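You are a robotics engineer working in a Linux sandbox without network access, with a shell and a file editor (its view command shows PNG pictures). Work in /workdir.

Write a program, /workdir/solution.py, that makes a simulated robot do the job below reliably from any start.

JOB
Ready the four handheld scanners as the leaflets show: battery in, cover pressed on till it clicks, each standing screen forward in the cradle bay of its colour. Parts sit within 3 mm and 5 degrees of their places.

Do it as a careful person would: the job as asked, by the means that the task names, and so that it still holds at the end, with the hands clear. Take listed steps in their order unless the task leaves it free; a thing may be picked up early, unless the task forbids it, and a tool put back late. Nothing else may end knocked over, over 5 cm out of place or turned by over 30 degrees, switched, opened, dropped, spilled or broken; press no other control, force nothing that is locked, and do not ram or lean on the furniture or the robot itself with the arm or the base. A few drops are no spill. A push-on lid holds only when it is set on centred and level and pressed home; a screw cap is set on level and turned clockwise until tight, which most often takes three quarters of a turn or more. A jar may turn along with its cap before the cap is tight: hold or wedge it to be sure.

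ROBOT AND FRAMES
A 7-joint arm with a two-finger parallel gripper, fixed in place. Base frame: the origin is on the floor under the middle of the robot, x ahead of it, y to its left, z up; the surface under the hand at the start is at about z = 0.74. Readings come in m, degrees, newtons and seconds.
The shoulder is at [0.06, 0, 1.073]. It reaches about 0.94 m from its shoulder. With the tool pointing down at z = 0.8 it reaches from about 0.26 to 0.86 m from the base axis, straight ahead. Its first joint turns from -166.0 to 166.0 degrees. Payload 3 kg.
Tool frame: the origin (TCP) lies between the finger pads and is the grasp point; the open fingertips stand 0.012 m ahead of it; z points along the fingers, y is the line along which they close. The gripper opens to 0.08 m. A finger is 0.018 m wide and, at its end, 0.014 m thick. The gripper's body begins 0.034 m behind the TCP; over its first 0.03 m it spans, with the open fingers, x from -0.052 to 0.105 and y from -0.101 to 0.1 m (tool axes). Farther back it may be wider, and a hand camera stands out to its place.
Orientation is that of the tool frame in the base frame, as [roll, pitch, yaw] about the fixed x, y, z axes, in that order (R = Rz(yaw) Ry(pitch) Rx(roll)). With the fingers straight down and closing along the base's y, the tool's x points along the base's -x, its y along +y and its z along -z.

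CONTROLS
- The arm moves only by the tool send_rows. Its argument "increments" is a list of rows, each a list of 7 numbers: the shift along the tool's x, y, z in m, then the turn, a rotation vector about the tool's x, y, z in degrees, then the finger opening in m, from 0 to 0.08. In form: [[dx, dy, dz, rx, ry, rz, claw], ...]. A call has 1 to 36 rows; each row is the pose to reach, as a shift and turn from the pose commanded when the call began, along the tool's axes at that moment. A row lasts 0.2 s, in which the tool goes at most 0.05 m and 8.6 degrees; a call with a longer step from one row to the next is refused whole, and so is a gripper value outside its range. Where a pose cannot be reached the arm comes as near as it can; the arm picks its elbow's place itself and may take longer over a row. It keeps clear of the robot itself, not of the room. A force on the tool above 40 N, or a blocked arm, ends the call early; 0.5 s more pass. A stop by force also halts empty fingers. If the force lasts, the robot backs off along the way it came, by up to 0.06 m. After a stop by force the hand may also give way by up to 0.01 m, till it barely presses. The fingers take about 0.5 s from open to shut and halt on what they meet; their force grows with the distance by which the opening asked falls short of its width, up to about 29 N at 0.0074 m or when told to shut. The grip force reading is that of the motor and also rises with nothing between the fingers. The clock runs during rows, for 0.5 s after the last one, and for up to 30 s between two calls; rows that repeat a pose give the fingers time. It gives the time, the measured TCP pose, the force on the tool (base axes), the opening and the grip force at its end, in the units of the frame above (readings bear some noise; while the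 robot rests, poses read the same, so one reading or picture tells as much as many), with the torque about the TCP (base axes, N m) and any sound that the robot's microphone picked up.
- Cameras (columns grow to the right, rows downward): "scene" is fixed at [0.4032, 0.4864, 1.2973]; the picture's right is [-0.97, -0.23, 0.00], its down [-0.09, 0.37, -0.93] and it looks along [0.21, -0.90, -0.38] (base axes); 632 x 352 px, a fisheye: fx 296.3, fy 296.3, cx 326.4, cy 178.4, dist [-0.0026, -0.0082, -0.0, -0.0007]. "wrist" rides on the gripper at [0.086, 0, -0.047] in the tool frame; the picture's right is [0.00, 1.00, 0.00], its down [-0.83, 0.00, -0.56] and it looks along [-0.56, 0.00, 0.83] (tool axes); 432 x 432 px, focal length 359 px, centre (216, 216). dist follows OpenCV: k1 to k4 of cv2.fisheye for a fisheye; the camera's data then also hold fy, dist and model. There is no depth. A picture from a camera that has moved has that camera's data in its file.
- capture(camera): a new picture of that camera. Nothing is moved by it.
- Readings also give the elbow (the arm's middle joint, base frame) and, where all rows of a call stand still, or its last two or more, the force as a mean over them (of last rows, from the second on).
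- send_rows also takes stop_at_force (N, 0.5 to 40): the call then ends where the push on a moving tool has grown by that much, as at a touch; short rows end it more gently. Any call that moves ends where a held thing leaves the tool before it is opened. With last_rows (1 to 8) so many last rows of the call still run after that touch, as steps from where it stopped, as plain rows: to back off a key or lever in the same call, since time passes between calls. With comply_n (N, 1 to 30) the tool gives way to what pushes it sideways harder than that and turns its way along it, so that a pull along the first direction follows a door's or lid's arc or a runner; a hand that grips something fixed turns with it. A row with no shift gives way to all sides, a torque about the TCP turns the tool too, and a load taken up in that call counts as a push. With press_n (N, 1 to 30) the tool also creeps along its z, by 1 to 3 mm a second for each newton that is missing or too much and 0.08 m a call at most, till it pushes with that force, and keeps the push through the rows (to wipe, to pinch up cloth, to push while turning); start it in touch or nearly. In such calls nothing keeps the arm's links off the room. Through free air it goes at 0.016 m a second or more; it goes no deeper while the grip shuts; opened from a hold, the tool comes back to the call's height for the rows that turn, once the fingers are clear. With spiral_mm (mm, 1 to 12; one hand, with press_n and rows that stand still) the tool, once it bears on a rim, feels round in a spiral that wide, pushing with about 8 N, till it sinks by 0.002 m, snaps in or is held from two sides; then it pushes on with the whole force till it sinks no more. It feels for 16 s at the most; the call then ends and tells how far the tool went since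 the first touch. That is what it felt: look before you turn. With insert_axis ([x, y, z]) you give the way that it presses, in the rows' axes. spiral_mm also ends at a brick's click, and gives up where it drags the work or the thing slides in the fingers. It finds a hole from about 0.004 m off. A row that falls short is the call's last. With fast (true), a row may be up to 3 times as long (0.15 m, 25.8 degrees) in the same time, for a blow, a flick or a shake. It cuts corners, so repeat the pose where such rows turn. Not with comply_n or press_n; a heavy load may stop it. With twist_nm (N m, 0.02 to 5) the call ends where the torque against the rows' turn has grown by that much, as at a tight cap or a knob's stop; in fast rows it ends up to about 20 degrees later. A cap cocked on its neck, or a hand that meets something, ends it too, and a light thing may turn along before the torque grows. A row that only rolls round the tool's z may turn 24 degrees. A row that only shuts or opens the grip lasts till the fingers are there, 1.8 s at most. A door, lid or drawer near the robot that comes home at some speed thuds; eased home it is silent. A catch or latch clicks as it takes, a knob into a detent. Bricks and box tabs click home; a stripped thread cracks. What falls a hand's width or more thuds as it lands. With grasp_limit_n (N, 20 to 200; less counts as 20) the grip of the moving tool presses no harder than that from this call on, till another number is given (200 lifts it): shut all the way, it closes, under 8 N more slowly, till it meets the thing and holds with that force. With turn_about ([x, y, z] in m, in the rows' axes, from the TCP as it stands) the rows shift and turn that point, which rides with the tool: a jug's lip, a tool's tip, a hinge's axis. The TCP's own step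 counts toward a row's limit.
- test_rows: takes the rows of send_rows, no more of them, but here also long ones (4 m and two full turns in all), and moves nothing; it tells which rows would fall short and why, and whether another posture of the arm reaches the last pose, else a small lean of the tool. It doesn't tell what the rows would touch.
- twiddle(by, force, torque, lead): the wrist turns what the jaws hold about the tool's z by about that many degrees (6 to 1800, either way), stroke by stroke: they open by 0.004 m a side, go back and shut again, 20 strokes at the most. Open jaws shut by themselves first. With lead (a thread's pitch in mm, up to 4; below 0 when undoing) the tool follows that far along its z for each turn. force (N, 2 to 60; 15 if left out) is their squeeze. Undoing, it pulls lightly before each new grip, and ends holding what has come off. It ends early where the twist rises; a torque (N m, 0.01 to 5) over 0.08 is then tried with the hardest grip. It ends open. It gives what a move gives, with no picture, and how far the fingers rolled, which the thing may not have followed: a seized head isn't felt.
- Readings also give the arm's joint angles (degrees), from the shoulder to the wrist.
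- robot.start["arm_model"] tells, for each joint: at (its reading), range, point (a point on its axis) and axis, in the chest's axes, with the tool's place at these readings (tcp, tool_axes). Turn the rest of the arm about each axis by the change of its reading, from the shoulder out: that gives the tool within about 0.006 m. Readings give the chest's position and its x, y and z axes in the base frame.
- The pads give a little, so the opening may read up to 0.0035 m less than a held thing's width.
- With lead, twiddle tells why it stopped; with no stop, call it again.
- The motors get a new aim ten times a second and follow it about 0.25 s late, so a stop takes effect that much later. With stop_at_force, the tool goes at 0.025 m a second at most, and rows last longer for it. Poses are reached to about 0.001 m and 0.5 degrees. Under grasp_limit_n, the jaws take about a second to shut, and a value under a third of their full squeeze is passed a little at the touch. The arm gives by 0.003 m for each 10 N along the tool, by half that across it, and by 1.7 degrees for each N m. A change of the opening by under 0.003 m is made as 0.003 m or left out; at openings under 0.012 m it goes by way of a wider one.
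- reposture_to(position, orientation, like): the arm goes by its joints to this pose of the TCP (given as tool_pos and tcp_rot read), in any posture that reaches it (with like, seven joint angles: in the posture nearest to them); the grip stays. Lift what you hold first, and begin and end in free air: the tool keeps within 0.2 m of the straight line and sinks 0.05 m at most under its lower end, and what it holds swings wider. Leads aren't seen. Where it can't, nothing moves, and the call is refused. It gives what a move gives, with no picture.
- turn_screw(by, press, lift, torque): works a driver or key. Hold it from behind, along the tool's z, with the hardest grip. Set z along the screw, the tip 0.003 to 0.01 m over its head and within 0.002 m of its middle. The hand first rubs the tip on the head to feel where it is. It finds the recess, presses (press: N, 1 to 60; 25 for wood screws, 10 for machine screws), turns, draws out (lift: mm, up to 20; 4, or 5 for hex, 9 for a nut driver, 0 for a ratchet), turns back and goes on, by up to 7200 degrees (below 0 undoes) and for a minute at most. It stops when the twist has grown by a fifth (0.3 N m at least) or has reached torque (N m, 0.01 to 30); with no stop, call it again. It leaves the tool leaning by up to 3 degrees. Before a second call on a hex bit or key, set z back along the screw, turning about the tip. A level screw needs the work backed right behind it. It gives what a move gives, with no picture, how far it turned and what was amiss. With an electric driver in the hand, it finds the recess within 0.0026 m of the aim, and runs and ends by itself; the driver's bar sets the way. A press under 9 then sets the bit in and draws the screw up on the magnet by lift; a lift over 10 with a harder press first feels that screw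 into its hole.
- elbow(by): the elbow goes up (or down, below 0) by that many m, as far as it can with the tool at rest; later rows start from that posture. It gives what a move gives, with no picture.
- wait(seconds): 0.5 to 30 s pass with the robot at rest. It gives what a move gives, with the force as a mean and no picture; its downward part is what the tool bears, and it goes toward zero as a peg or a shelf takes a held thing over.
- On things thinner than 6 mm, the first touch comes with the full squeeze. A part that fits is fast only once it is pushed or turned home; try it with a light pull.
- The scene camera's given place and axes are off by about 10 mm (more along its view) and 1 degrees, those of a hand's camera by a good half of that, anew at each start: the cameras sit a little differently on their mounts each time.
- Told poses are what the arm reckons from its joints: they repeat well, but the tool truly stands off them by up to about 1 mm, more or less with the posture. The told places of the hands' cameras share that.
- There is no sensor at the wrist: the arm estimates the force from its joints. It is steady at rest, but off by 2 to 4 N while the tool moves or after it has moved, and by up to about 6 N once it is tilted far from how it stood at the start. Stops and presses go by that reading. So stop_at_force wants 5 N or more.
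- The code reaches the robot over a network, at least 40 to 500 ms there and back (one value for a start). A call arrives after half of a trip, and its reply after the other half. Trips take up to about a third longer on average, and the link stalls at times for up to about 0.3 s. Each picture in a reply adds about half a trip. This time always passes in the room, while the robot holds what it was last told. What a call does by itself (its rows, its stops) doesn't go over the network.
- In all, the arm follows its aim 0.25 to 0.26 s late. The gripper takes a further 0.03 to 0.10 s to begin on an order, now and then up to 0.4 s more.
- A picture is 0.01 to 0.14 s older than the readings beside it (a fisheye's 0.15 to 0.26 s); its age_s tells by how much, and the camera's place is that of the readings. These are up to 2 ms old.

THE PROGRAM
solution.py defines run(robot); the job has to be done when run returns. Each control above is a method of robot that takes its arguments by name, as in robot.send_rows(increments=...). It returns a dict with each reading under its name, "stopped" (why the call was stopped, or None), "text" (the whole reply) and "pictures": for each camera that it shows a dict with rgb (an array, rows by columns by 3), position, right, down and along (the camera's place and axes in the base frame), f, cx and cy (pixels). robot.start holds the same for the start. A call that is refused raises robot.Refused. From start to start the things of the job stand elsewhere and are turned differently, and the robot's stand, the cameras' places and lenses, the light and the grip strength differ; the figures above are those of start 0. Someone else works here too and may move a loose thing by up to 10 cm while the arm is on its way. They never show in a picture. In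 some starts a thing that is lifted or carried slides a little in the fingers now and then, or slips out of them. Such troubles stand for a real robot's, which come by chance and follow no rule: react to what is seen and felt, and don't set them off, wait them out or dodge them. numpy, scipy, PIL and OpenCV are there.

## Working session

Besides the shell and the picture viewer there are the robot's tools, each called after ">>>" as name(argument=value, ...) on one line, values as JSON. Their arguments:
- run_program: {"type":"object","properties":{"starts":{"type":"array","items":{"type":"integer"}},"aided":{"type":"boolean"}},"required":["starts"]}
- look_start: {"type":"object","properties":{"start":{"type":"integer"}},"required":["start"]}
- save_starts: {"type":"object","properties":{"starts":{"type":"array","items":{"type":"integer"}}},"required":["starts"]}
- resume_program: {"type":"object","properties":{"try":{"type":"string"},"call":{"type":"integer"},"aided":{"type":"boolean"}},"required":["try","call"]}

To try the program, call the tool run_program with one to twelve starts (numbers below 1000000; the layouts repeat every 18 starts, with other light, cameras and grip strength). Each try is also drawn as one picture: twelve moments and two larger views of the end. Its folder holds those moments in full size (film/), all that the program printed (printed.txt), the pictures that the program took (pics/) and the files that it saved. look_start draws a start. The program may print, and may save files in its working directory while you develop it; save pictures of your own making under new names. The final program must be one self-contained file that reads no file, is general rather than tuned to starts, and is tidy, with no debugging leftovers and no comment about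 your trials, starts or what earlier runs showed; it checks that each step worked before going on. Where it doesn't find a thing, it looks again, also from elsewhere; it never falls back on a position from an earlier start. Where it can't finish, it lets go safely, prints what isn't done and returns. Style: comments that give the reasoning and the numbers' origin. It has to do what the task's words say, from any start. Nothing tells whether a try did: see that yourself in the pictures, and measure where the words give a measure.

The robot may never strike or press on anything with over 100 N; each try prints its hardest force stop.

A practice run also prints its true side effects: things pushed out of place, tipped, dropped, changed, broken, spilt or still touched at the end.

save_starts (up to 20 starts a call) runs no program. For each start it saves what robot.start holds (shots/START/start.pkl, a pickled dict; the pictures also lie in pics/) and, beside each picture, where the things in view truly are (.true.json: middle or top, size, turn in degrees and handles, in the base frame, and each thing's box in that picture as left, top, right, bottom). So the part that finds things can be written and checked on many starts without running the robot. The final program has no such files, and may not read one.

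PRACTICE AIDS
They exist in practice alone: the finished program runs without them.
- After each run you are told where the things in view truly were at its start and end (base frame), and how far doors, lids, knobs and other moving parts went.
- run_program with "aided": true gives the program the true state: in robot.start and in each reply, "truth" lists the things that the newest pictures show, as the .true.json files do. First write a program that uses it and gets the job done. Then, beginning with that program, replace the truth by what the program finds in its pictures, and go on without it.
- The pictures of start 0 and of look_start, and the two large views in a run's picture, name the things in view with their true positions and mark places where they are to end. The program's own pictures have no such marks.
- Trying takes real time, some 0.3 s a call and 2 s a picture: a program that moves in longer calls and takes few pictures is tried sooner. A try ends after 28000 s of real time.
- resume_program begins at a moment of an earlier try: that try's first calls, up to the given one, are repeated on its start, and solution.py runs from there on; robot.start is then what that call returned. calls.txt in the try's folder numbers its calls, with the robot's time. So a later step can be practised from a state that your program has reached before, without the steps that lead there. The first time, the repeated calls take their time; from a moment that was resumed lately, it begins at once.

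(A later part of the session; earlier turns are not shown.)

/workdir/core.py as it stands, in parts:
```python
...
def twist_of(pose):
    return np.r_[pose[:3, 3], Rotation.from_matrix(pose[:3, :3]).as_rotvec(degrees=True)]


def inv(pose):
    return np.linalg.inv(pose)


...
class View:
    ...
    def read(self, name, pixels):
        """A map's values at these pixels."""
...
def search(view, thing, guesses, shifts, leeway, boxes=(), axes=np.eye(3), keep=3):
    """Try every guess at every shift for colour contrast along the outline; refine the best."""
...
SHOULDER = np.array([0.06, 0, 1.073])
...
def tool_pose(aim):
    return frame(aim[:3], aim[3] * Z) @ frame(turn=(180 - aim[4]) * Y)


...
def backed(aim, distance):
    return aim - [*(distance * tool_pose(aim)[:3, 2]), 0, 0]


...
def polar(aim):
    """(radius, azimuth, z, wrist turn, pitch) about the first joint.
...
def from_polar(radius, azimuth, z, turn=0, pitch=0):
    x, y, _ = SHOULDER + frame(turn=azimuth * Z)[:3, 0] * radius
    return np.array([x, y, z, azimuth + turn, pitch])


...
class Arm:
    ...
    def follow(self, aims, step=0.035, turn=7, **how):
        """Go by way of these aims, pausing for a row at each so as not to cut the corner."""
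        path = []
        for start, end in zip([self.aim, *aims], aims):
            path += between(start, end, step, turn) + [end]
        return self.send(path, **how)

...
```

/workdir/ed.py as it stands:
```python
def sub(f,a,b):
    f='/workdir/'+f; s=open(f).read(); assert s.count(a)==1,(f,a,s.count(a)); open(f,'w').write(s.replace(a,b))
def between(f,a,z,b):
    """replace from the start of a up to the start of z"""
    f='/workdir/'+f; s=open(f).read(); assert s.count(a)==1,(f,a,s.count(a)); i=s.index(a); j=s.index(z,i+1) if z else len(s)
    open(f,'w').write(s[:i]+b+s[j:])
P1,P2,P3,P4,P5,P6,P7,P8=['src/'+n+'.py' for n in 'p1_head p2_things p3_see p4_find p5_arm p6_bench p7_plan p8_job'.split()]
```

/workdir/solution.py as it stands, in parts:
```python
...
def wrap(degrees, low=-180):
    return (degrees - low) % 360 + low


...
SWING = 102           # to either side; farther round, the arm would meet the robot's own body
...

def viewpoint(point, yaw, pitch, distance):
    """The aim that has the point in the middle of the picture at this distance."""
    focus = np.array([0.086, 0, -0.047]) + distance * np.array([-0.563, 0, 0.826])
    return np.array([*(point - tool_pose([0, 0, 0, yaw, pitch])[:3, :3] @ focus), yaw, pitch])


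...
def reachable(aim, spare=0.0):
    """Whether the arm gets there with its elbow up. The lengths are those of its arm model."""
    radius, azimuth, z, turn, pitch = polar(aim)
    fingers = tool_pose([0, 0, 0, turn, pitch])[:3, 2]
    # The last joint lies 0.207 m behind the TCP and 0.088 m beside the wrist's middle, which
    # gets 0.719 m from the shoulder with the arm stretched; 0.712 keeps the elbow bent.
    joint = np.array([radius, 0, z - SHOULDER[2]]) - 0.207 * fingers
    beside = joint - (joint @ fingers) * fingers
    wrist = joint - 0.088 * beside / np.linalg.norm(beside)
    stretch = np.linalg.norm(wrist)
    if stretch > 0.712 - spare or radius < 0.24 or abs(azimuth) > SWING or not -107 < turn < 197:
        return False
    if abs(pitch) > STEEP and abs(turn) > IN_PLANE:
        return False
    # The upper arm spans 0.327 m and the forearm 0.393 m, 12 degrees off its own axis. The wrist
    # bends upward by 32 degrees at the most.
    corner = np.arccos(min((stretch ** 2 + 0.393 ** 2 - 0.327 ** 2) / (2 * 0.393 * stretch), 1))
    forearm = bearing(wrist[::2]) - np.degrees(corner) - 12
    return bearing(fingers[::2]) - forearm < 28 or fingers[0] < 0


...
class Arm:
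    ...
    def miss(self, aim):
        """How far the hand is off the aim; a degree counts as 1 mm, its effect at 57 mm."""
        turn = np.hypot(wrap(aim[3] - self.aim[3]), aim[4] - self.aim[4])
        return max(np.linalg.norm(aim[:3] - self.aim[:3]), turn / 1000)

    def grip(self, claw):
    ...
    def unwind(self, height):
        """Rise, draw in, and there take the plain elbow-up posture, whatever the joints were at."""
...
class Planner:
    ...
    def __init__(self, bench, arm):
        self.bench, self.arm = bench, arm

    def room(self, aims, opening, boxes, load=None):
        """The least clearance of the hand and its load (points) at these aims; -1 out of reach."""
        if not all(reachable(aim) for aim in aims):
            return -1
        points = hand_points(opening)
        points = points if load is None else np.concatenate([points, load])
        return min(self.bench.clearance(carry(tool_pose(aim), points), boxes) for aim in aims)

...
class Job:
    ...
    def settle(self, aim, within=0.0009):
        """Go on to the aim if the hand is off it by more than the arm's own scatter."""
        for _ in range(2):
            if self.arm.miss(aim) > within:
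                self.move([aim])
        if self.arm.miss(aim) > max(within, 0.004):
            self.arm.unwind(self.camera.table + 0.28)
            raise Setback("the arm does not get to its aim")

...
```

>>> run_program(starts=[66,71], aided=true)

```text
start 66: the program ran to its end; ended at 630 s after 343 calls; force stops 0; side effects: none; picture: runs/032_start66/film.png
truly, at the start (base frame, m): yellow handheld scanner middle [0.534, 0.012, 0.752], turned -97.0 degrees; blue battery middle [0.677, 0.298, 0.748], turned -150.0 degrees; red handheld scanner middle [0.625, 0.179, 0.752], turned 89.0 degrees; blue battery middle [0.562, 0.351, 0.748], turned 7.0 degrees; green handheld scanner middle [0.743, -0.188, 0.752], turned 72.0 degrees; blue battery middle [0.64, 0.44, 0.748], turned -160.0 degrees; white handheld scanner middle [0.616, 0.098, 0.752], turned 91.0 degrees; blue battery middle [0.79, 0.343, 0.748], turned 51.0 degrees; black battery cover middle [0.534, -0.343, 0.746], turned -25.0 degrees; black battery cover middle [0.574, -0.236, 0.746], turned -36.0 degrees; black battery cover middle [0.399, -0.028, 0.746], turned 69.0 degrees; black battery cover middle [0.676, -0.335, 0.746], turned -21.0 degrees
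truly, at the end (base frame, m): yellow handheld scanner middle [0.78, 0.182, 0.831], turned 90.0 degrees; red handheld scanner middle [0.781, 0.094, 0.831], turned 90.0 degrees; green handheld scanner middle [0.78, 0.007, 0.831], turned 90.0 degrees; white handheld scanner middle [0.78, -0.081, 0.831], turned 90.0 degrees; black battery cover middle [0.798, -0.081, 0.835], turned -90.0 degrees

start 71: the program ran to its end; ended at 558 s after 313 calls; force stops 0; side effects: none; picture: runs/032_start71/film.png
truly, at the start (base frame, m): yellow handheld scanner middle [0.628, -0.091, 0.752], turned 94.0 degrees; blue battery middle [0.47, -0.019, 0.748], turned 44.0 degrees; red handheld scanner middle [0.5, 0.166, 0.752], turned -11.0 degrees; blue battery middle [0.403, 0.186, 0.748], turned 178.0 degrees; green handheld scanner middle [0.628, -0.23, 0.752], turned 44.0 degrees; blue battery middle [0.65, 0.141, 0.748], turned -173.0 degrees; white handheld scanner middle [0.625, 0.008, 0.752], turned 85.0 degrees; blue battery middle [0.612, 0.35, 0.748], turned 101.0 degrees; black battery cover middle [0.67, -0.485, 0.746], turned 30.0 degrees; black battery cover middle [0.451, -0.169, 0.746], turned -80.0 degrees; black battery cover middle [0.474, -0.394, 0.746], turned -13.0 degrees; black battery cover middle [0.609, -0.358, 0.746], turned 68.0 degrees
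truly, at the end (base frame, m): yellow handheld scanner middle [0.78, 0.083, 0.831], turned 90.0 degrees; red handheld scanner middle [0.78, -0.005, 0.831], turned 90.0 degrees; green handheld scanner middle [0.78, -0.093, 0.831], turned 90.0 degrees; white handheld scanner middle [0.78, -0.181, 0.831], turned 90.0 degrees; black battery cover middle [0.798, -0.181, 0.835], turned 90.0 degrees; black battery cover middle [0.799, 0.083, 0.835], turned -90.0 degrees; black battery cover middle [0.798, -0.005, 0.835], turned -90.0 degrees; black battery cover middle [0.799, -0.093, 0.835], turned 90.0 degrees
Setback: the battery slipped out of the fingers.
Setback: the battery slipped out of the fingers.
```

```bash
cd /workdir && cat > x2.py <<'E'
def run(robot):
    import re
    arm=Arm(robot); out=open('probe.txt','w')
    arm.follow([from_polar(0.42,polar(arm.aim)[1],1.0,0,0)])
    az0=polar(arm.aim)[1]; first=True
    for z in (0.755,0.835,0.915,1.0):
      for pitch in (0,-18,-33,10):
        for turn in (-100,-45,0,45,90,135,180):
            rs=np.arange(0.40,0.15,-0.01)
            aims=[from_polar(0.42,az0,1.0,turn/2,0),from_polar(0.42,az0,1.0,turn,0),from_polar(0.42,az0,z,turn,pitch)]+[from_polar(r,az0,z,turn,pitch) for r in rs]
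            rows=[[*twist_of(inv(arm.commanded)@tool_pose(a)),0.08] for a in aims]
            try: t=robot.test_rows(increments=np.array(rows).tolist())['text']
            except robot.Refused as e: t='REF '+str(e)
            out.write('%.3f %d %d | %s\n'%(z,pitch,turn,t.replace('\n',' // '))); out.flush()
E
cat core.py x2.py > solution.py
```

```text
(no output)
```

>>> run_program(starts=[12], aided=true)

```text
start 12: the program ran to its end; ended at 18 s after 113 calls; force stops 0; side effects: none; picture: runs/033_start12/film.png
truly, at the start (base frame, m): yellow handheld scanner middle [0.534, 0.012, 0.752], turned -97.0 degrees; blue battery middle [0.677, 0.298, 0.748], turned -150.0 degrees; red handheld scanner middle [0.625, 0.179, 0.752], turned 89.0 degrees; blue battery middle [0.562, 0.351, 0.748], turned 7.0 degrees; green handheld scanner middle [0.743, -0.188, 0.752], turned 72.0 degrees; blue battery middle [0.64, 0.44, 0.748], turned -160.0 degrees; white handheld scanner middle [0.616, 0.098, 0.752], turned 91.0 degrees; blue battery middle [0.79, 0.343, 0.748], turned 51.0 degrees; black battery cover middle [0.534, -0.343, 0.746], turned -25.0 degrees; black battery cover middle [0.574, -0.236, 0.746], turned -36.0 degrees; black battery cover middle [0.399, -0.028, 0.746], turned 69.0 degrees; black battery cover middle [0.676, -0.335, 0.746], turned -21.0 degrees
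truly, at the end (base frame, m): yellow handheld scanner middle [0.534, 0.012, 0.752], turned -97.0 degrees; blue battery middle [0.677, 0.298, 0.748], turned -150.0 degrees; red handheld scanner middle [0.625, 0.179, 0.752], turned 89.0 degrees; blue battery middle [0.562, 0.351, 0.748], turned 7.0 degrees; green handheld scanner middle [0.743, -0.188, 0.752], turned 72.0 degrees; blue battery middle [0.64, 0.44, 0.748], turned -160.0 degrees; white handheld scanner middle [0.616, 0.098, 0.752], turned 91.0 degrees; blue battery middle [0.79, 0.343, 0.748], turned 51.0 degrees; black battery cover middle [0.534, -0.343, 0.746], turned -25.0 degrees; black battery cover middle [0.574, -0.236, 0.746], turned -36.0 degrees; black battery cover middle [0.399, -0.028, 0.746], turned 69.0 degrees; black battery cover middle [0.676, -0.335, 0.746], turned -21.0 degrees
```

```bash
cd /workdir && head -3 runs/033_start12/probe.txt | cut -c1-900; python3 - <<'E'
import re,pickle
for l in open('/workdir/runs/033_start12/probe.txt'):
    k,t=l.split('|',1)
    m=re.search(r'rows? (\d+)',t)
    print(k, (0.40-0.01*(int(m.group(1))-4)).__round__(2) if m else None, re.sub(r'[\d,. ]+',' ',t)[:110])
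E
```

```text
0.755 0 -100 | would fall short: row 24, 25, 26, 27, 28 (row 24: the arm would meet the robot's body; short by 0.006 m and 0.0 degrees; no clear posture reaches the last pose from here)
0.755 0 -45 | would fall short: row 28 (row 28: the arm would meet the robot's body; short by 0.009 m and 0.0 degrees; no clear posture reaches the last pose from here; it does with the tool turned by [-8.0, 13.0, 0.0] degrees about the base axes)
0.755 0 0 | would fall short: row 24, 25, 26, 27, 28 (row 24: joint 4, 6 at its end (1 is at the shoulder); short by 0.012 m and 0.0 degrees; no clear posture reaches the last pose from here; it does with the tool turned by [-16.0, 25.0, 0.0] degrees about the base axes)
0.755 0 -100  0.2  would fall short: row (row : the arm would meet the robot's body; short by m and degrees; no clear posture re
0.755 0 -45  0.16  would fall short: row (row : the arm would meet the robot's body; short by m and degrees; no clear posture re
0.755 0 0  0.2  would fall short: row (row : joint at its end ( is at the shoulder); short by m and degrees; no clear posture
0.755 0 45  0.18  would fall short: row (row : the arm would meet the robot's body; short by m and degrees; no clear posture re
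0.755 0 90  0.2  would fall short: row (row : joint at its end ( is at the shoulder); short by m and degrees; no clear posture
0.755 0 135  0.16  would fall short: row (row : the arm would meet the robot's body; short by m and degrees; no clear posture re
0.755 0 180  0.16  would fall short: row (row : the arm would meet the robot's body; short by m and degrees; no clear posture re
0.755 -18 -100  0.2  would fall short: row (row : the arm would meet the robot's body; short by m and degrees; no clear posture re
0.755 -18 -45  0.17  would fall short: row (row : joint at its end ( is at the shoulder); short by m and degrees; another posture 
0.755 -18 0  0.17  would fall short: row (row : the arm would meet the robot's body; short by m and degrees; no clear posture re
0.755 -18 45  0.18  would fall short: row (row : the arm would meet the robot's body; short by m and degrees; no clear posture re
0.755 -18 90  0.2  would fall short: row (row : the arm would meet the robot's body; short by m and degrees; no clear posture re
0.755 -18 135  0.18  would fall short: row (row : the arm would meet the robot's body; short by m and degrees; no clear posture re
0.755 -18 180  0.25  would fall short: row (row : the arm would meet the robot's body; short by m and degrees; no clear posture re
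0.755 -33 -100  0.2  would fall short: row (row : the arm would meet the robot's body; short by m and degrees; no clear posture re
0.755 -33 -45  None  every row is in reach

0.755 -33 0  None  every row is in reach

0.755 -33 45  0.18  would fall short: row (row : the arm would meet the robot's body; short by m and degrees; no clear posture re
0.755 -33 90  0.2  would fall short: row (row : the arm would meet the robot's body; short by m and degrees; no clear posture re
0.755 -33 135  0.2  would fall short: row (row : the arm would meet the robot's body; short by m and degrees; no clear posture re
0.755 -33 180  0.27  would fall short: row (row : joint at its end ( is at the shoulder); short by m and degrees; no clear posture
0.755 10 -100  0.2  would fall short: row (row : the arm would meet the robot's body; short by m and degrees; no clear posture re
0.755 10 -45  0.18  would fall short: row (row : the arm would meet the robot's body; short by m and degrees; no clear posture re
0.755 10 0  0.22  would fall short: row (row : the arm would meet the robot's body; short by m and degrees; no clear posture re
0.755 10 45  0.18  would fall short: row (row : the arm would meet the robot's body; short by m and degrees; no clear posture re
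0.755 10 90  0.2  would fall short: row (row : the arm would meet the robot's body; short by m and degrees; no clear posture re
0.755 10 135  0.18  would fall short: row (row : joint at its end ( is at the shoulder); short by m and degrees; another posture 
0.755 10 180  0.17  would fall short: row (row : the arm would meet the robot's body; short by m and degrees; no clear posture re
0.835 0 -100  0.25  would fall short: row (row : joint at its end ( is at the shoulder); short by m and degrees; no clear posture
0.835 0 -45  0.25  would fall short: row (row : joint at its end ( is at the shoulder); short by m and degrees; no clear posture
0.835 0 0  0.25  would fall short: row (row : joint at its end ( is at the shoulder); short by m and degrees; no clear posture
0.835 0 45  0.25  would fall short: row (row : joint at its end ( is at the shoulder); short by m and degrees; no clear posture
0.835 0 90  0.25  would fall short: row (row : joint at its end ( is at the shoulder); short by m and degrees; no clear posture
0.835 0 135  0.25  would fall short: row (row : joint at its end ( is at the shoulder); short by m and degrees; no clear posture
0.835 0 180  0.27  would fall short: row (row : the arm would meet the robot's body; short by m and degrees; no clear posture re
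0.835 -18 -100  0.26  would fall short: row (row : joint at its end ( is at the shoulder); short by m and degrees; no clear posture
0.835 -18 -45  0.21  would fall short: row (row : the arm would meet the robot's body; short by m and degrees; another posture of 
0.835 -18 0  0.2  would fall short: row (row : the arm would meet the robot's body; short by m and degrees; another posture of 
0.835 -18 45  0.22  would fall short: row (row : the arm would meet the robot's body; short by m and degrees; another posture of 
0.835 -18 90  0.26  would fall short: row (row : joint at its end ( is at the shoulder); short by m and degrees; no clear posture
0.835 -18 135  0.23  would fall short: row (row : the arm would meet the robot's body; short by m and degrees; no clear posture re
0.835 -18 180  0.23  would fall short: row (row : the arm would meet the robot's body; short by m and degrees; no clear posture re
0.835 -33 -100  0.25  would fall short: row (row : joint at its end ( is at the shoulder); short by m and degrees; no clear posture
0.835 -33 -45  None  every row is in reach

0.835 -33 0  None  every row is in reach

0.835 -33 45  0.18  would fall short: row (row : joint at its end ( is at the shoulder); short by m and degrees; no clear posture
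0.835 -33 90  0.23  would fall short: row (row : joint at its end ( is at the shoulder); short by m and degrees; no clear posture
0.835 -33 135  0.27  would fall short: row (row : joint at its end ( is at the shoulder); short by m and degrees; no clear posture
0.835 -33 180  0.32  would fall short: row (row : the arm would meet the robot's body; short by m and degrees; no clear posture re
0.835 10 -100  0.25  would fall short: row (row : the arm would meet the robot's body; short by m and degrees; no clear posture re
0.835 10 -45  0.28  would fall short: row (row : the arm would meet the robot's body; short by m and degrees; another posture of 
0.835 10 0  0.27  would fall short: row (row : joint at its end ( is at the shoulder); short by m and degrees; no clear posture
0.835 10 45  0.26  would fall short: row (row : joint at its end ( is at the shoulder); short by m and degrees; no clear posture
0.835 10 90  0.25  would fall short: row (row : joint at its end ( is at the shoulder); short by m and degrees; no clear posture
0.835 10 135  0.23  would fall short: row (row : joint at its end ( is at the shoulder); short by m and degrees; another posture 
0.835 10 180  0.24  would fall short: row (row : the arm would meet the robot's body; short by m and degrees; another posture of 
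0.915 0 -100  0.27  would fall short: row (row : the arm would meet the robot's body; short by m and degrees; no clear posture re
0.915 0 -45  0.27  would fall short: row (row : the arm would meet the robot's body; short by m and degrees; no clear posture re
0.915 0 0  0.26  would fall short: row (row : the arm would meet the robot's body; short by m and degrees; no clear posture re
0.915 0 45  0.26  would fall short: row (row : the arm would meet the robot's body; short by m and degrees; no clear posture re
0.915 0 90  0.26  would fall short: row (row : the arm would meet the robot's body; short by m and degrees; no clear posture re
0.915 0 135  0.26  would fall short: row (row : the arm would meet the robot's body; short by m and degrees; no clear posture re
0.915 0 180  0.26  would fall short: row (row : the arm would meet the robot's body; short by m and degrees; no clear posture re
0.915 -18 -100  0.26  would fall short: row (row : the arm would meet the robot's body; short by m and degrees; no clear posture re
0.915 -18 -45  0.21  would fall short: row (row : the arm would meet the robot's body; short by m and degrees; no clear posture re
0.915 -18 0  0.19  would fall short: row (row : the arm would meet the robot's body; short by m and degrees; no clear posture re
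0.915 -18 45  0.2  would fall short: row (row : the arm would meet the robot's body; short by m and degrees; no clear posture re
0.915 -18 90  0.25  would fall short: row (row : the arm would meet the robot's body; short by m and degrees; no clear posture re
0.915 -18 135  0.3  would fall short: row (row : the arm would meet the robot's body; short by m and degrees; no clear posture re
0.915 -18 180  0.32  would fall short: row (row : the arm would meet the robot's body; short by m and degrees; no clear posture re
0.915 -33 -100  0.24  would fall short: row (row : joint at its end ( is at the shoulder); short by m and degrees; no clear posture
0.915 -33 -45  0.16  would fall short: row (row : the arm would meet the robot's body; short by m and degrees; no clear posture re
0.915 -33 0  None  every row is in reach

0.915 -33 45  0.17  would fall short: row (row : the arm would meet the robot's body; short by m and degrees; no clear posture re
0.915 -33 90  0.23  would fall short: row (row : the arm would meet the robot's body; short by m and degrees; no clear posture re
0.915 -33 135  0.32  would fall short: row (row : joint at its end ( is at the shoulder); short by m and degrees; no clear posture
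0.915 -33 180  0.24  would fall short: row (row : joint at its end ( is at the shoulder); short by m and degrees; no clear posture
0.915 10 -100  0.28  would fall short: row (row : joint at its end ( is at the shoulder); short by m and degrees; no clear posture
0.915 10 -45  0.29  would fall short: row (row : the arm would meet the robot's body; short by m and degrees; another posture of 
0.915 10 0  0.3  would fall short: row (row : the arm would meet the robot's body; short by m and degrees; no clear posture re
0.915 10 45  0.28  would fall short: row (row : the arm would meet the robot's body; short by m and degrees; another posture of 
0.915 10 90  0.26  would fall short: row (row : the arm would meet the robot's body; short by m and degrees; no clear posture re
0.915 10 135  0.23  would fall short: row (row : the arm would meet the robot's body; short by m and degrees; no clear posture re
0.915 10 180  0.22  would fall short: row (row : the arm would meet the robot's body; short by m and degrees; no clear posture re
1.000 0 -100  0.23  would fall short: row (row : the arm would meet the robot's body; short by m and degrees; no clear posture re
1.000 0 -45  0.21  would fall short: row (row : the arm would meet the robot's body; short by m and degrees; no clear posture re
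1.000 0 0  0.22  would fall short: row (row : the arm would meet the robot's body; short by m and degrees; no clear posture re
1.000 0 45  0.21  would fall short: row (row : the arm would meet the robot's body; short by m and degrees; no clear posture re
1.000 0 90  0.21  would fall short: row (row : the arm would meet the robot's body; short by m and degrees; no clear posture re
1.000 0 135  0.21  would fall short: row (row : the arm would meet the robot's body; short by m and degrees; no clear posture re
1.000 0 180  0.2  would fall short: row (row : joint at its end ( is at the shoulder); short by m and degrees; no clear posture
1.000 -18 -100  0.23  would fall short: row (row : the arm would meet the robot's body; short by m and degrees; no clear posture re
1.000 -18 -45  0.17  would fall short: row (row : the arm would meet the robot's body; short by m and degrees; no clear posture re
1.000 -18 0  0.16  would fall short: row (row : the arm would meet the robot's body; short by m and degrees; no clear posture re
1.000 -18 45  0.17  would fall short: row (row : the arm would meet the robot's body; short by m and degrees; no clear posture re
1.000 -18 90  0.21  would fall short: row (row : the arm would meet the robot's body; short by m and degrees; no clear posture re
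1.000 -18 135  0.26  would fall short: row (row : the arm would meet the robot's body; short by m and degrees; no clear posture re
1.000 -18 180  0.29  would fall short: row (row : the arm would meet the robot's body; short by m and degrees; no clear posture re
1.000 -33 -100  0.23  would fall short: row (row : the arm would meet the robot's body; short by m and degrees; no clear posture re
1.000 -33 -45  None  every row is in reach

1.000 -33 0  None  every row is in reach

1.000 -33 45  None  every row is in reach

1.000 -33 90  0.2  would fall short: row (row : the arm would meet the robot's body; short by m and degrees; no clear posture re
1.000 -33 135  0.3  would fall short: row (row : joint at its end ( is at the shoulder); short by m and degrees; no clear posture
1.000 -33 180  0.35  would fall short: row (row : the arm would meet the robot's body; short by m and degrees; no clear posture re
1.000 10 -100  0.23  would fall short: row (row : the arm would meet the robot's body; short by m and degrees; no clear posture re
1.000 10 -45  0.23  would fall short: row (row : joint at its end ( is at the shoulder); short by m and degrees; no clear posture
1.000 10 0  0.25  would fall short: row (row : joint at its end ( is at the shoulder); short by m and degrees; no clear posture
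1.000 10 45  0.24  would fall short: row (row : joint at its end ( is at the shoulder); short by m and degrees; no clear posture
1.000 10 90  0.21  would fall short: row (row : joint at its end ( is at the shoulder); short by m and degrees; no clear posture
1.000 10 135  0.19  would fall short: row (row : the arm would meet the robot's body; short by m and degrees; no clear posture re
1.000 10 180  0.16  would fall short: row (row : joint at its end ( is at the shoulder); short by m and degrees; no clear posture
```

```bash
cd /workdir && cat > tmp/e4.py <<'E'
exec(open('/workdir/off.py').read())
import re
def geo(aim):
    radius, azimuth, z, turn, pitch = polar(aim)
    fingers = tool_pose([0, 0, 0, turn, pitch])[:3, 2]
    joint = np.array([radius, 0, z - SHOULDER[2]]) - 0.207 * fingers
    beside = joint - (joint @ fingers) * fingers
    wrist = joint - 0.088 * beside / np.linalg.norm(beside)
    return np.linalg.norm(wrist),np.hypot(*wrist[:2]),np.hypot(*joint[:2]),wrist[2]
if __name__=='__main__':
  rows=[]
  for l in open('/workdir/runs/033_start12/probe.txt'):
    k,t=l.split('|',1); z,p,tu=map(float,k.split())
    m=re.search(r'rows? (\d+)',t)
    if m:
        r=0.40-0.01*(int(m.group(1))-4); rows.append((*geo(from_polar(r,0,z,tu,p)),z,p,tu,r,'body' in t))
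  for r in sorted(rows,reverse=True)[:40]: print(np.round(r,3).tolist())
  for name,a in dict(ring0=from_polar(.41,0,1.041,0,0),ring1=from_polar(.37,0,1.021,0,-22),home=from_polar(.42,0,1.021),roll=from_polar(.47,0,.84,0,25),cover=from_polar(.246,0,.835),c18=backed(from_polar(.246,0,.755,0,-18),.08),c30=from_polar(.30,0,.835)).items(): print(name,np.round(geo(a),3))
E
python3 tmp/e4.py; python3 - <<'E'
import re,glob,numpy as np
# elbow bend in all recent logs
q4=[]
for f in glob.glob('/workdir/runs/02[0-9]*/log.txt')+glob.glob('/workdir/runs/03*/log.txt'):
    for l in open(f):
        m=re.search(r' q \[([^]]*)\]',l)
        if m: q=[int(x) for x in m.group(1).split(',')]; q4.append((q[3],'out of reach' in l and ' send ' in l))
q4=np.array(q4); print(np.percentile(q4[:,0],[50,90,99,99.9,100])); print(sorted(q4[q4[:,1]>0,0])[-30:])
E
```

```text
[0.22, 0.195, 0.272, -0.101, 0.755, -33.0, 45.0, 0.18, 1.0]
[0.21, 0.083, 0.157, -0.192, 0.755, -33.0, 180.0, 0.27, 0.0]
[0.207, 0.201, 0.288, 0.05, 0.915, 10.0, -100.0, 0.28, 0.0]
[0.206, 0.14, 0.224, 0.151, 1.0, -18.0, 0.0, 0.16, 1.0]
[0.203, 0.152, 0.239, 0.134, 1.0, 10.0, -100.0, 0.23, 1.0]
[0.198, 0.136, 0.22, 0.144, 1.0, -18.0, 45.0, 0.17, 1.0]
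[0.198, 0.136, 0.22, 0.144, 1.0, -18.0, -45.0, 0.17, 1.0]
[0.196, 0.195, 0.272, -0.022, 0.835, -33.0, 45.0, 0.18, 0.0]
[0.195, 0.142, 0.23, 0.134, 1.0, 0.0, -100.0, 0.23, 1.0]
[0.194, 0.186, 0.262, 0.056, 0.915, -33.0, 45.0, 0.17, 1.0]
[0.193, 0.13, 0.217, 0.142, 1.0, 10.0, 135.0, 0.19, 1.0]
[0.19, 0.189, 0.276, -0.019, 0.835, 10.0, 180.0, 0.24, 1.0]
[0.188, 0.182, 0.27, 0.049, 0.915, 0.0, -100.0, 0.27, 1.0]
[0.188, 0.182, 0.27, 0.049, 0.915, 0.0, -45.0, 0.27, 1.0]
[0.188, 0.132, 0.22, 0.134, 1.0, 0.0, 0.0, 0.22, 1.0]
[0.187, 0.142, 0.228, 0.122, 1.0, -18.0, -100.0, 0.23, 1.0]
[0.186, 0.148, 0.23, -0.113, 0.755, -33.0, 90.0, 0.2, 1.0]
[0.186, 0.15, 0.23, 0.11, 1.0, -33.0, 90.0, 0.2, 1.0]
[0.186, 0.156, 0.238, 0.102, 1.0, -33.0, -100.0, 0.23, 1.0]
[0.185, 0.176, 0.253, 0.056, 0.915, -33.0, -45.0, 0.16, 1.0]
[0.185, 0.184, 0.269, -0.019, 0.835, -18.0, 45.0, 0.22, 1.0]
[0.185, 0.134, 0.22, 0.127, 1.0, -18.0, 90.0, 0.21, 1.0]
[0.185, 0.182, 0.27, -0.031, 0.835, 0.0, 180.0, 0.27, 1.0]
[0.184, 0.174, 0.259, 0.06, 0.915, -18.0, -45.0, 0.21, 1.0]
[0.183, 0.18, 0.268, -0.034, 0.835, -18.0, 90.0, 0.26, 0.0]
[0.183, 0.17, 0.254, 0.066, 0.915, -18.0, 0.0, 0.19, 1.0]
[0.182, 0.109, 0.196, 0.146, 1.0, 10.0, 180.0, 0.16, 0.0]
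[0.182, 0.126, 0.213, 0.132, 1.0, 10.0, 90.0, 0.21, 0.0]
[0.182, 0.178, 0.266, 0.036, 0.915, 10.0, -45.0, 0.29, 1.0]
[0.181, 0.122, 0.21, 0.134, 1.0, 0.0, 135.0, 0.21, 1.0]
[0.181, 0.122, 0.21, 0.134, 1.0, 0.0, 90.0, 0.21, 1.0]
[0.181, 0.122, 0.21, 0.134, 1.0, 0.0, 45.0, 0.21, 1.0]
[0.181, 0.122, 0.21, 0.134, 1.0, 0.0, -45.0, 0.21, 1.0]
[0.181, 0.175, 0.262, 0.047, 0.915, 10.0, 90.0, 0.26, 1.0]
[0.181, 0.18, 0.264, -0.014, 0.835, -18.0, 0.0, 0.2, 1.0]
[0.18, 0.102, 0.186, -0.148, 0.755, -18.0, 180.0, 0.25, 1.0]
[0.18, 0.177, 0.264, 0.031, 0.915, 10.0, 0.0, 0.3, 1.0]
[0.18, 0.169, 0.256, 0.061, 0.915, 10.0, 180.0, 0.22, 1.0]
[0.179, 0.17, 0.257, 0.057, 0.915, 10.0, 135.0, 0.23, 1.0]
[0.179, 0.172, 0.26, 0.049, 0.915, 0.0, 180.0, 0.26, 1.0]
ring0 [0.366 0.322 0.41  0.175]
ring1 [0.405 0.366 0.448 0.173]
home [0.366 0.332 0.42  0.155]
roll [ 0.314  0.303  0.383 -0.083]
cover [ 0.161  0.158  0.246 -0.031]
c18 [ 0.252  0.251  0.335 -0.018]
c30 [ 0.214  0.212  0.3   -0.031]
[130. 145. 158. 167. 171.]
[np.int64(84)]
```

```bash
cd /workdir && cat > tmp/e.py <<'E'
exec(open('/workdir/ed.py').read())
sub(P5,"""    if stretch > 0.712 - spare or radius < 0.24 or abs(azimuth) > SWING or not -107 < turn < 197:
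        return False
""","""    if stretch > 0.712 - spare or abs(azimuth) > SWING or not -107 < turn < 197:
        return False
    # With the wrist or the fingers 0.2 m from the first joint, the arm meets the robot's body.
    if min(np.hypot(*wrist[:2]), radius) < 0.215:
        return False
""")
sub(P5,'''def viewpoint(''','''def apart(aim, other):
    """How far two aims are apart; a degree counts as 1 mm, its effect at 57 mm."""
    turn = np.hypot(wrap(aim[3] - other[3]), aim[4] - other[4])
    return max(np.linalg.norm(aim[:3] - other[:3]), turn / 1000)


def viewpoint(''')
sub(P5,'''        """How far the hand is off the aim; a degree counts as 1 mm, its effect at 57 mm."""
        turn = np.hypot(wrap(aim[3] - self.aim[3]), aim[4] - self.aim[4])
        return max(np.linalg.norm(aim[:3] - self.aim[:3]), turn / 1000)
''','''        return apart(aim, self.aim)
''')
sub(P7,"""        self.bench, self.arm = bench, arm

""","""        self.bench, self.arm = bench, arm
        self.missed = []          # aims that the arm fell short of

    def in_reach(self, aim):
        \"\"\"Falling short once may be down to the arm's posture; twice, the model is wrong.\"\"\"
        return reachable(aim) and sum(apart(aim, other) < 0.015 for other in self.missed) < 2

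""")
sub(P7,"""        if not all(reachable(aim) for aim in aims):
            return -1""","""        if not all(map(self.in_reach, aims)):
            return -1""")
sub(P8,"""            self.arm.unwind(self.camera.table + 0.28)
""","""            self.plan.missed.append(aim)
            self.arm.unwind(self.camera.table + 0.28)
""")
E
python3 tmp/e.py; cat > x3.py <<'E'
def run(robot):
    print([l for l in robot.start['text'].split('\n') if 'stop' in l], robot.start['tool_pos'], robot.start['opening'])
E
cp x3.py solution.py; awk '{printf "%s:%s%s ", $1, sprintf("%.1f",$2-p), substr($4,1,1); p=$2} END{print ""}' runs/031_start71/calls.txt
```

```text
1:1.9s 2:0.1c 3:2.5s 4:0.2c 5:2.4s 6:0.2c 7:2.4s 8:0.2c 9:1.5e 10:2.4s 11:0.1c 12:5.7s 13:0.1c 14:1.5e 15:2.3s 16:0.3c 17:1.1e 18:2.3s 19:0.2c 20:1.5e 21:2.2s 22:0.2c 23:6.4e 24:5.3s 25:0.2c 26:3.5s 27:0.2c 28:3.1s 29:0.2c 30:3.4s 31:0.2c 32:2.8s 33:0.3c 34:3.4s 35:0.2c 36:5.7s 37:1.9s 38:0.2c 39:13.0s 40:0.1c 41:1.3s 42:4.1s 43:1.7s 44:1.4s 45:4.3s 46:0.3c 47:1.4s 48:2.2s 49:0.1c 50:1.3s 51:1.5s 52:0.2c 53:1.5e 54:2.9s 55:0.2c 56:1.3s 57:4.1s 58:1.1s 59:1.5s 60:5.0s 61:0.1c 62:1.5s 63:2.3s 64:0.2c 65:1.2s 66:1.5s 67:0.2c 68:2.4s 69:0.2c 70:1.3s 71:4.3s 72:1.6s 73:1.5s 74:5.5s 75:0.2c 76:1.5s 77:1.1s 78:2.3s 79:0.2c 80:1.3s 81:1.6s 82:0.1c 83:1.2e 84:4.9s 85:0.2c 86:1.4s 87:4.1s 88:1.6s 89:1.5s 90:3.5s 91:0.2c 92:2.0s 93:0.2c 94:1.5s 95:2.1s 96:0.2c 97:1.2s 98:1.6s 99:0.1c 100:3.1s 101:0.2c 102:1.3s 103:4.1s 104:1.6s 105:1.5s 106:2.5s 107:0.2c 108:1.4s 109:2.2s 110:0.2c 111:2.2s 112:2.1s 113:0.9s 114:1.3s 115:1.5s 116:0.2c 117:4.7s 118:0.2c 119:1.7s 120:4.3s 121:1.8s 122:1.5s 123:1.2e 124:5.5s 125:1.9s 126:0.2c 127:1.4s 128:1.1s 129:2.1s 130:0.2c 131:2.2s 132:2.1s 133:0.9s 134:1.1s 135:1.5s 136:0.2c 137:1.2e 138:5.1s 139:0.2c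 140:1.3s 141:4.1s 142:1.6s 143:1.5s 144:2.1s 145:0.2c 146:1.4s 147:2.2s 148:0.3c 149:2.2s 150:2.1s 151:0.9s 152:1.1s 153:1.5s 154:0.2c 155:3.3s 156:0.4c 157:1.3s 158:4.3s 159:1.7s 160:1.5s 161:4.7s 162:0.2c 163:1.4s 164:1.1s 165:2.4s 166:0.2c 167:2.2s 168:2.1s 169:1.1s 170:1.1s 171:1.4s 172:0.2c 173:4.2s 174:0.1c 175:1.4s 176:4.1s 177:1.0s 178:1.5s 179:2.5s 180:0.2c 181:5.9s 182:2.2s 183:1.1s 184:1.5s 185:0.2c 186:1.3e 187:4.5s 188:0.2c 189:1.4s 190:4.1s 191:1.6s 192:1.1s 193:1.1s 194:1.1s 195:1.1s 196:1.1s 197:1.1s 198:1.0s 199:1.7s 200:4.4s 201:0.2c 202:3.1s 203:1.1s 204:3.3s 205:0.2c 206:1.6s 207:0.2c 208:3.4s 209:1.1s 210:1.5s 211:0.2c 212:3.9s 213:0.2c 214:1.3s 215:4.3s 216:1.3s 217:1.1s 218:1.6s 219:4.5s 220:0.2c 221:3.1s 222:1.1s 223:1.0e 224:3.7s 225:0.2c 226:1.3e 227:1.5s 228:0.2c 229:3.4s 230:1.1s 231:1.5s 232:0.2c 233:3.5s 234:0.2c 235:1.2s 236:4.3s 237:1.6s 238:1.1s 239:1.9s 240:4.5s 241:0.2c 242:2.8s 243:1.1s 244:1.1e 245:3.3s 246:0.2c 247:1.6s 248:0.2c 249:3.5s 250:1.0s 251:1.5s 252:0.3c 253:3.2s 254:0.1c 255:1.3s 256:4.1s 257:1.6s 258:1.1s 259:1.7s 260:4.5s 261:0.1c 262:2.9s 263:1.3s 264:1.0e 265:3.8s 266:0.2c 267:1.3s 268:1.1s 269:3.2s 270:1.2s 271:1.4s 272:0.2c 273:1.5s 274:1.2e 275:3.1s 276:0.2c 
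```

>>> resume_program(try="031_start71", call=150)

```text
start 71: the program ran to its end; ended at 266 s after 0 calls; force stops 0; side effects: hh cover3 is still touched; picture: runs/034_start71/film.png
truly, at the start (base frame, m): yellow handheld scanner middle [0.628, -0.091, 0.752], turned 94.0 degrees; blue battery middle [0.47, -0.019, 0.748], turned 44.0 degrees; red handheld scanner middle [0.5, 0.166, 0.752], turned -11.0 degrees; blue battery middle [0.403, 0.186, 0.748], turned 178.0 degrees; green handheld scanner middle [0.628, -0.23, 0.752], turned 44.0 degrees; blue battery middle [0.65, 0.141, 0.748], turned -173.0 degrees; white handheld scanner middle [0.625, 0.008, 0.752], turned 85.0 degrees; blue battery middle [0.612, 0.35, 0.748], turned 101.0 degrees; black battery cover middle [0.67, -0.485, 0.746], turned 30.0 degrees; black battery cover middle [0.451, -0.169, 0.746], turned -80.0 degrees; black battery cover middle [0.474, -0.394, 0.746], turned -13.0 degrees; black battery cover middle [0.609, -0.358, 0.746], turned 68.0 degrees
truly, at the end (base frame, m): yellow handheld scanner middle [0.628, -0.09, 0.752], turned 94.0 degrees; red handheld scanner middle [0.5, 0.168, 0.752], turned -11.0 degrees; green handheld scanner middle [0.631, -0.231, 0.752], turned 44.0 degrees; white handheld scanner middle [0.625, 0.008, 0.752], turned 85.0 degrees; blue battery middle [0.622, 0.008, 0.764], turned 84.0 degrees; black battery cover middle [0.624, -0.09, 0.77], turned -86.0 degrees; black battery cover middle [0.501, 0.172, 0.77], turned 169.0 degrees; black battery cover middle [0.628, -0.228, 0.77], turned 43.0 degrees; leaflet middle [0.947, -0.229, 0.873], turned -88.0 degrees
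[] [0.6275, -0.2276, 0.7796] 0.0456
```

>>> resume_program(try="031_start71", call=177)

```text
start 71: the program ran to its end; ended at 311 s after 0 calls; force stops 1, the hardest at 40 N; side effects: hh red is still touched; picture: runs/035_start71/film.png
truly, at the start (base frame, m): yellow handheld scanner middle [0.628, -0.091, 0.752], turned 94.0 degrees; blue battery middle [0.47, -0.019, 0.748], turned 44.0 degrees; red handheld scanner middle [0.5, 0.166, 0.752], turned -11.0 degrees; blue battery middle [0.403, 0.186, 0.748], turned 178.0 degrees; green handheld scanner middle [0.628, -0.23, 0.752], turned 44.0 degrees; blue battery middle [0.65, 0.141, 0.748], turned -173.0 degrees; white handheld scanner middle [0.625, 0.008, 0.752], turned 85.0 degrees; blue battery middle [0.612, 0.35, 0.748], turned 101.0 degrees; black battery cover middle [0.67, -0.485, 0.746], turned 30.0 degrees; black battery cover middle [0.451, -0.169, 0.746], turned -80.0 degrees; black battery cover middle [0.474, -0.394, 0.746], turned -13.0 degrees; black battery cover middle [0.609, -0.358, 0.746], turned 68.0 degrees
truly, at the end (base frame, m): red handheld scanner middle [0.499, 0.168, 0.752], turned -11.0 degrees; green handheld scanner middle [0.63, -0.231, 0.752], turned 44.0 degrees; white handheld scanner middle [0.625, 0.003, 0.752], turned 84.0 degrees; black battery cover middle [0.5, 0.172, 0.77], turned 169.0 degrees; black battery cover middle [0.627, -0.228, 0.77], turned 43.0 degrees; leaflet middle [0.935, 0.217, 0.873], turned -88.0 degrees
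['stops so far: 1, the hardest at 40 N', 'stopped in row 2: the force on the tool passed its limit at 40 N (the readings are from after the stop); the commanded pose is now the measured one'] [0.4993, 0.1686, 0.7587] 0.0559
```

```bash
cd /workdir && for f in $(grep -l "SHIFT [a-z]* scanner" runs/02[05]*/log.txt runs/032*/log.txt runs/028_start17/log.txt); do grep -A14 "^SHIFT [a-z]* scanner" $f | grep -A1 -- "-> reach_for" | cut -c1-150 | paste - - - | sed "s|^|${f:5:11}|" | sed 's/  */ /g' | cut -c1-200; done
```

```text
020_start36 -> reach_for ([0.71, 26.862, 0.763, 33.369, 0.0], (0.0694), (0.0554))	 c219 send 2 t 331.1 [692.3, 320.8, 763.4] F [0.5, 1.2, 2.7] o 0.0558 30.1 q [22, 53, 6, 85, -6, 43, -30] 	--
020_start36 -> reach_for ([0.459, 7.707, 0.757, 174.545, 0.0], (0.0694), (0.0554))	 c235 send 2 t 355.3 [514.6, 60.1, 757.2] F [1.0, 0.9, 2.4] o 0.0558 30.2 q [-13, 27, 16, 141, -30, 14, -152] 	
020_start37 -> reach_for ([0.607, 13.668, 0.757, -22.128, 0.0], (0.0694), (0.0554))	 c245 send 2 t 432.9 [649.6, 142.9, 757.4] F [0.2, -0.3, 1.0] o 0.0558 24.1 q [9, 40, 5, 112, -6, 29, 26] 	--
020_start37 -> reach_for ([0.605, 13.402, 0.757, -23.014, 0.0], (0.0694), (0.0554))	 c254 send 2 t 450.0 [648.2, 140.1, 756.9] F [1.7, -0.1, 1.1] o 0.0558 24.2 q [9, 40, 4, 113, -6, 28, 27] 	
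020_start38 -> reach_for ([0.723, 65.598, 0.764, 78.683, 0.0], (0.0694), (0.0554))	 c195 send 2 t 365.0 [358.7, 659.0, 764.5] F [1.0, 2.3, 0.2] o 0.0557 25.0 q [55, 56, 14, 80, -17, 46, -70] 	
020_start39 -> reach_for ([0.604, 1.357, 0.757, -1.689, 0.0], (0.0694), (0.0554))	 c201 send 2 t 322.4 [663.6, 13.8, 757.7] F [0.1, 0.4, -0.2] o 0.0558 39.7 q [0, 39, 1, 113, -1, 28, 2] 	--
020_start39 -> reach_for ([0.563, 13.148, 0.757, 74.245, 0.0], (0.0694), (0.0554))	 c213 send 2 t 342.4 [607.8, 128.2, 756.6] F [-0.6, -0.7, -0.8] o 0.0558 39.7 q [-3, 36, 14, 121, -20, 25, -60] 	
020_start40 -> reach_for ([0.777, 66.616, 0.764, -1.425, 0.0], (0.0694), (0.0554))	 c52 send 2 t 108.3 [368.4, 713.4, 764.0] F [-1.2, -2.1, 0.3] o 0.0558 44.1 q [63, 68, 6, 56, -6, 56, 4] 	
020_start41 -> reach_for ([0.533, 50.666, 0.758, 3.151, 0.0], (0.0694), (0.0554))	 c204 send 2 t 365.9 [397.4, 411.6, 757.7] F [-1.8, 0.4, 2.8] o 0.0559 29.1 q [40, 32, 9, 128, -14, 20, 7] 	--
020_start41 -> reach_for ([0.596, 67.166, 0.758, -28.389, 0.0], (0.0694), (0.0554))	 c216 send 2 t 386.7 [291.1, 549.2, 757.0] F [-1.0, 0.5, 1.3] o 0.0559 29.1 q [56, 39, 10, 114, -14, 28, 38] 	--
020_start41 -> reach_for ([0.66, 36.04, 0.758, -10.337, 0.0], (0.0694), (0.0554))	 c229 send 2 t 411.1 [594.0, 388.3, 757.9] F [-0.7, -0.2, 0.3] o 0.0559 29.1 q [32, 46, 4, 99, -6, 35, 14] 	
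020_start42 -> reach_for ([0.568, 6.655, 0.757, -4.893, 0.0], (0.0694), (0.0554))	 c204 send 2 t 318.9 [623.7, 65.3, 756.5] F [0.3, -0.6, 0.7] o 0.0559 30.9 q [5, 36, 2, 121, -2, 24, 6] 	
020_start43 -> reach_for ([0.525, 43.531, 0.756, 2.011, 0.0], (0.0694), (0.0554))	 c205 send 2 t 381.3 [441.0, 361.8, 756.3] F [-0.7, 1.0, 2.0] o 0.056 45.3 q [43, 31, 0, 130, -1, 19, -2] 	
020_start46 -> reach_for ([0.561, 25.198, 0.757, 41.423, 0.0], (0.0694), (0.0554))	 c230 send 2 t 424.5 [567.6, 239.0, 758.1] F [-2.6, -0.7, 0.5] o 0.0562 33.7 q [11, 36, 13, 122, -19, 24, -28] 	
020_start47 -> reach_for ([0.569, -5.321, 0.758, 7.406, 0.0], (0.060399999999999995), (0.0554))	 c204 send 2 t 367.1 [626.2, -52.1, 758.9] F [2.1, 1.8, 1.6] o 0.0559 35.1 q [-5, 35, 0, 121, 0, 24, -7]
025_start48 -> reach_for ([0.66, -15.235, 0.764, -2.371, 0.0], (0.0694), (0.0554))	 c216 send 2 t 352.3 [696.9, -173.6, 763.5] F [1.2, -0.3, -1.1] o 0.0556 40.4 q [-12, 46, -3, 99, 4, 36, -1] 	
025_start49 -> reach_for ([0.402, 26.248, 0.757, 22.048, 0.0], (0.0694), (0.0554))	 c209 send 2 t 358.4 [420.7, 178.0, 757.2] F [-0.9, -3.1, 1.9] o 0.056 29.5 q [6, 23, 13, 151, -34, 8, 4] 	
025_start50 -> reach_for ([0.361, -0.878, 0.757, -16.266, 0.0], (0.0694), (0.0554))	 c201 send 2 t 380.1 [421.2, -6.0, 757.5] F [0.2, 1.0, 6.1] o 0.0559 33.7 q [7, 19, -2, 159, 23, 3, -1] 	
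025_start51 -> reach_for ([0.593, 4.412, 0.757, -3.587, 0.0], (0.0694), (0.0554))		
025_start52 -> reach_for ([0.591, 38.333, 0.757, 1.289, 0.0], (0.0694), (0.0554))	 c201 send 2 t 328.6 [524.5, 367.0, 757.0] F [-0.2, 0.5, 3.6] o 0.056 23.8 q [36, 38, 2, 116, -3, 27, 1] 	--
025_start52 -> reach_for ([0.535, 24.644, 0.757, 18.232, 0.0], (0.0694), (0.0554))	 c214 send 2 t 351.5 [546.5, 223.7, 756.8] F [0.1, -0.4, 0.3] o 0.056 24.2 q [24, 32, 1, 128, -1, 20, -18] 	
025_start53 -> reach_for ([0.472, 20.939, 0.757, 58.72, 0.0], (0.0694), (0.0554))	 c211 send 2 t 434.5 [500.8, 168.7, 757.4] F [-0.2, 1.1, 1.2] o 0.0559 44.6 q [1, 28, 16, 139, -28, 15, -38] 	
025_start54 -> reach_for ([0.707, 26.836, 0.763, 34.359, 0.0], (0.0694), (0.0554))	 c194 send 2 t 332.6 [690.9, 319.1, 763.2] F [-1.4, -2.4, 0.0] o 0.0559 39.0 q [15, 54, 14, 86, -17, 43, -25] 	
025_start55 -> reach_for ([0.607, 13.518, 0.758, -22.699, 0.0], (0.0694), (0.0554))	 c235 send 2 t 417.0 [650.7, 142.3, 758.0] F [0.3, 1.8, 0.0] o 0.0558 27.1 q [27, 41, -13, 112, 17, 30, 12] 	
025_start56 -> reach_for ([0.729, 65.452, 0.764, 77.212, 0.0], (0.0694), (0.0554))	 c215 send 2 t 371.8 [362.8, 663.5, 764.0] F [-0.2, -0.2, 1.7] o 0.056 27.4 q [55, 57, 14, 78, -17, 47, -68] 	
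025_start57 -> reach_for ([0.603, 0.699, 0.757, -1.135, 0.0], (0.0694), (0.0554))	 c186 send 2 t 307.7 [662.5, 8.1, 756.9] F [0.2, 0.7, 3.1] o 0.0559 28.1 q [-1, 39, 2, 113, -2, 28, 3] 	--
025_start57 -> reach_for ([0.563, 12.962, 0.757, 74.362, 0.0], (0.0694), (0.0554))	 c199 send 2 t 332.5 [608.9, 126.2, 757.2] F [0.9, -0.4, 2.1] o 0.0559 28.3 q [-3, 36, 14, 121, -21, 25, -59] 	
025_start58 -> reach_for ([0.779, 66.468, 0.763, -1.506, 0.0], (0.0694), (0.0554))	 c51 send 2 t 95.1 [371.0, 713.8, 763.3] F [-0.4, -1.3, 1.0] o 0.0558 23.4 q [65, 69, 2, 55, -2, 57, 3] 	
025_start59 -> reach_for ([0.532, 50.225, 0.757, 3.908, 0.0], (0.0694), (0.0554))	 c193 send 2 t 344.0 [400.4, 409.3, 756.7] F [0.7, 0.9, 2.9] o 0.0559 38.0 q [46, 32, 3, 128, -5, 20, 0] 	--
025_start59 -> reach_for ([0.595, 66.771, 0.757, -27.973, 0.0], (0.0694), (0.0554))	 c206 send 2 t 369.6 [294.6, 547.5, 756.5] F [-0.2, -0.8, 4.0] o 0.0559 37.3 q [63, 38, 4, 115, -5, 26, 31] 	--
025_start59 -> reach_for ([0.661, 35.673, 0.757, -9.021, 0.0], (0.0694), (0.0554))	 c219 send 2 t 396.1 [598.1, 386.9, 756.9] F [-1.2, 0.7, 3.0] o 0.0559 37.9 q [38, 46, -2, 98, 2, 35, 8] 	
032_start66 -> reach_for ([0.545, 19.146, 0.757, -20.897, 0.0], (0.060399999999999995), (0.0554))	 c203 send 2 t 376.9 [574.5, 179.4, 757.7] F [0.4, 0.4, 2.5] o 0.0558 23.9 q [15, 33, 4, 126, -6, 22, 
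032_start66 -> reach_for ([0.758, -15.387, 0.763, -2.885, 0.0], (0.0694), (0.0554))	 c216 send 2 t 405.6 [790.9, -201.3, 762.4] F [-0.7, 0.7, 2.8] o 0.0558 23.8 q [-14, 63, -3, 66, 3, 51, 2] 	
032_start71 -> reach_for ([0.471, 20.991, 0.758, 56.649, 0.0], (0.0694), (0.0554))	 c218 send 2 t 391.7 [498.6, 169.4, 757.9] F [-0.1, 0.3, 1.5] o 0.0559 43.0 q [5, 27, 12, 140, -22, 14, -41] 	
028_start17 -> reach_for ([0.47, 20.687, 0.758, 58.734, 0.0], (0.0694), (0.0554))	 c315 send 2 t 589.3 [499.5, 165.6, 757.5] F [0.5, 2.1, 0.2] o 0.0559 42.0 q [7, 27, 10, 140, -19, 14, -44] 	--
028_start17 -> reach_for ([0.505, 37.978, 0.789, -0.272, 30.0], (0.038), (0.024))	 c379 send 2 t 719.0 [458.5, 310.3, 788.9] F [0.5, 1.1, 2.0] o 0.0238 42.3 q [62, 34, -30, 146, -29, -31, 33] 	--
028_start17 -> reach_for ([0.619, 17.83, 0.877, 135.488, 0.0], (0.0694), (0.0554))	 c463 send 2 t 892.3 [649.2, 189.6, 877.7] F [0.9, 2.1, 0.2] o 0.0558 42.1 q [28, 27, -11, 112, 7, 42, -140] 	
```

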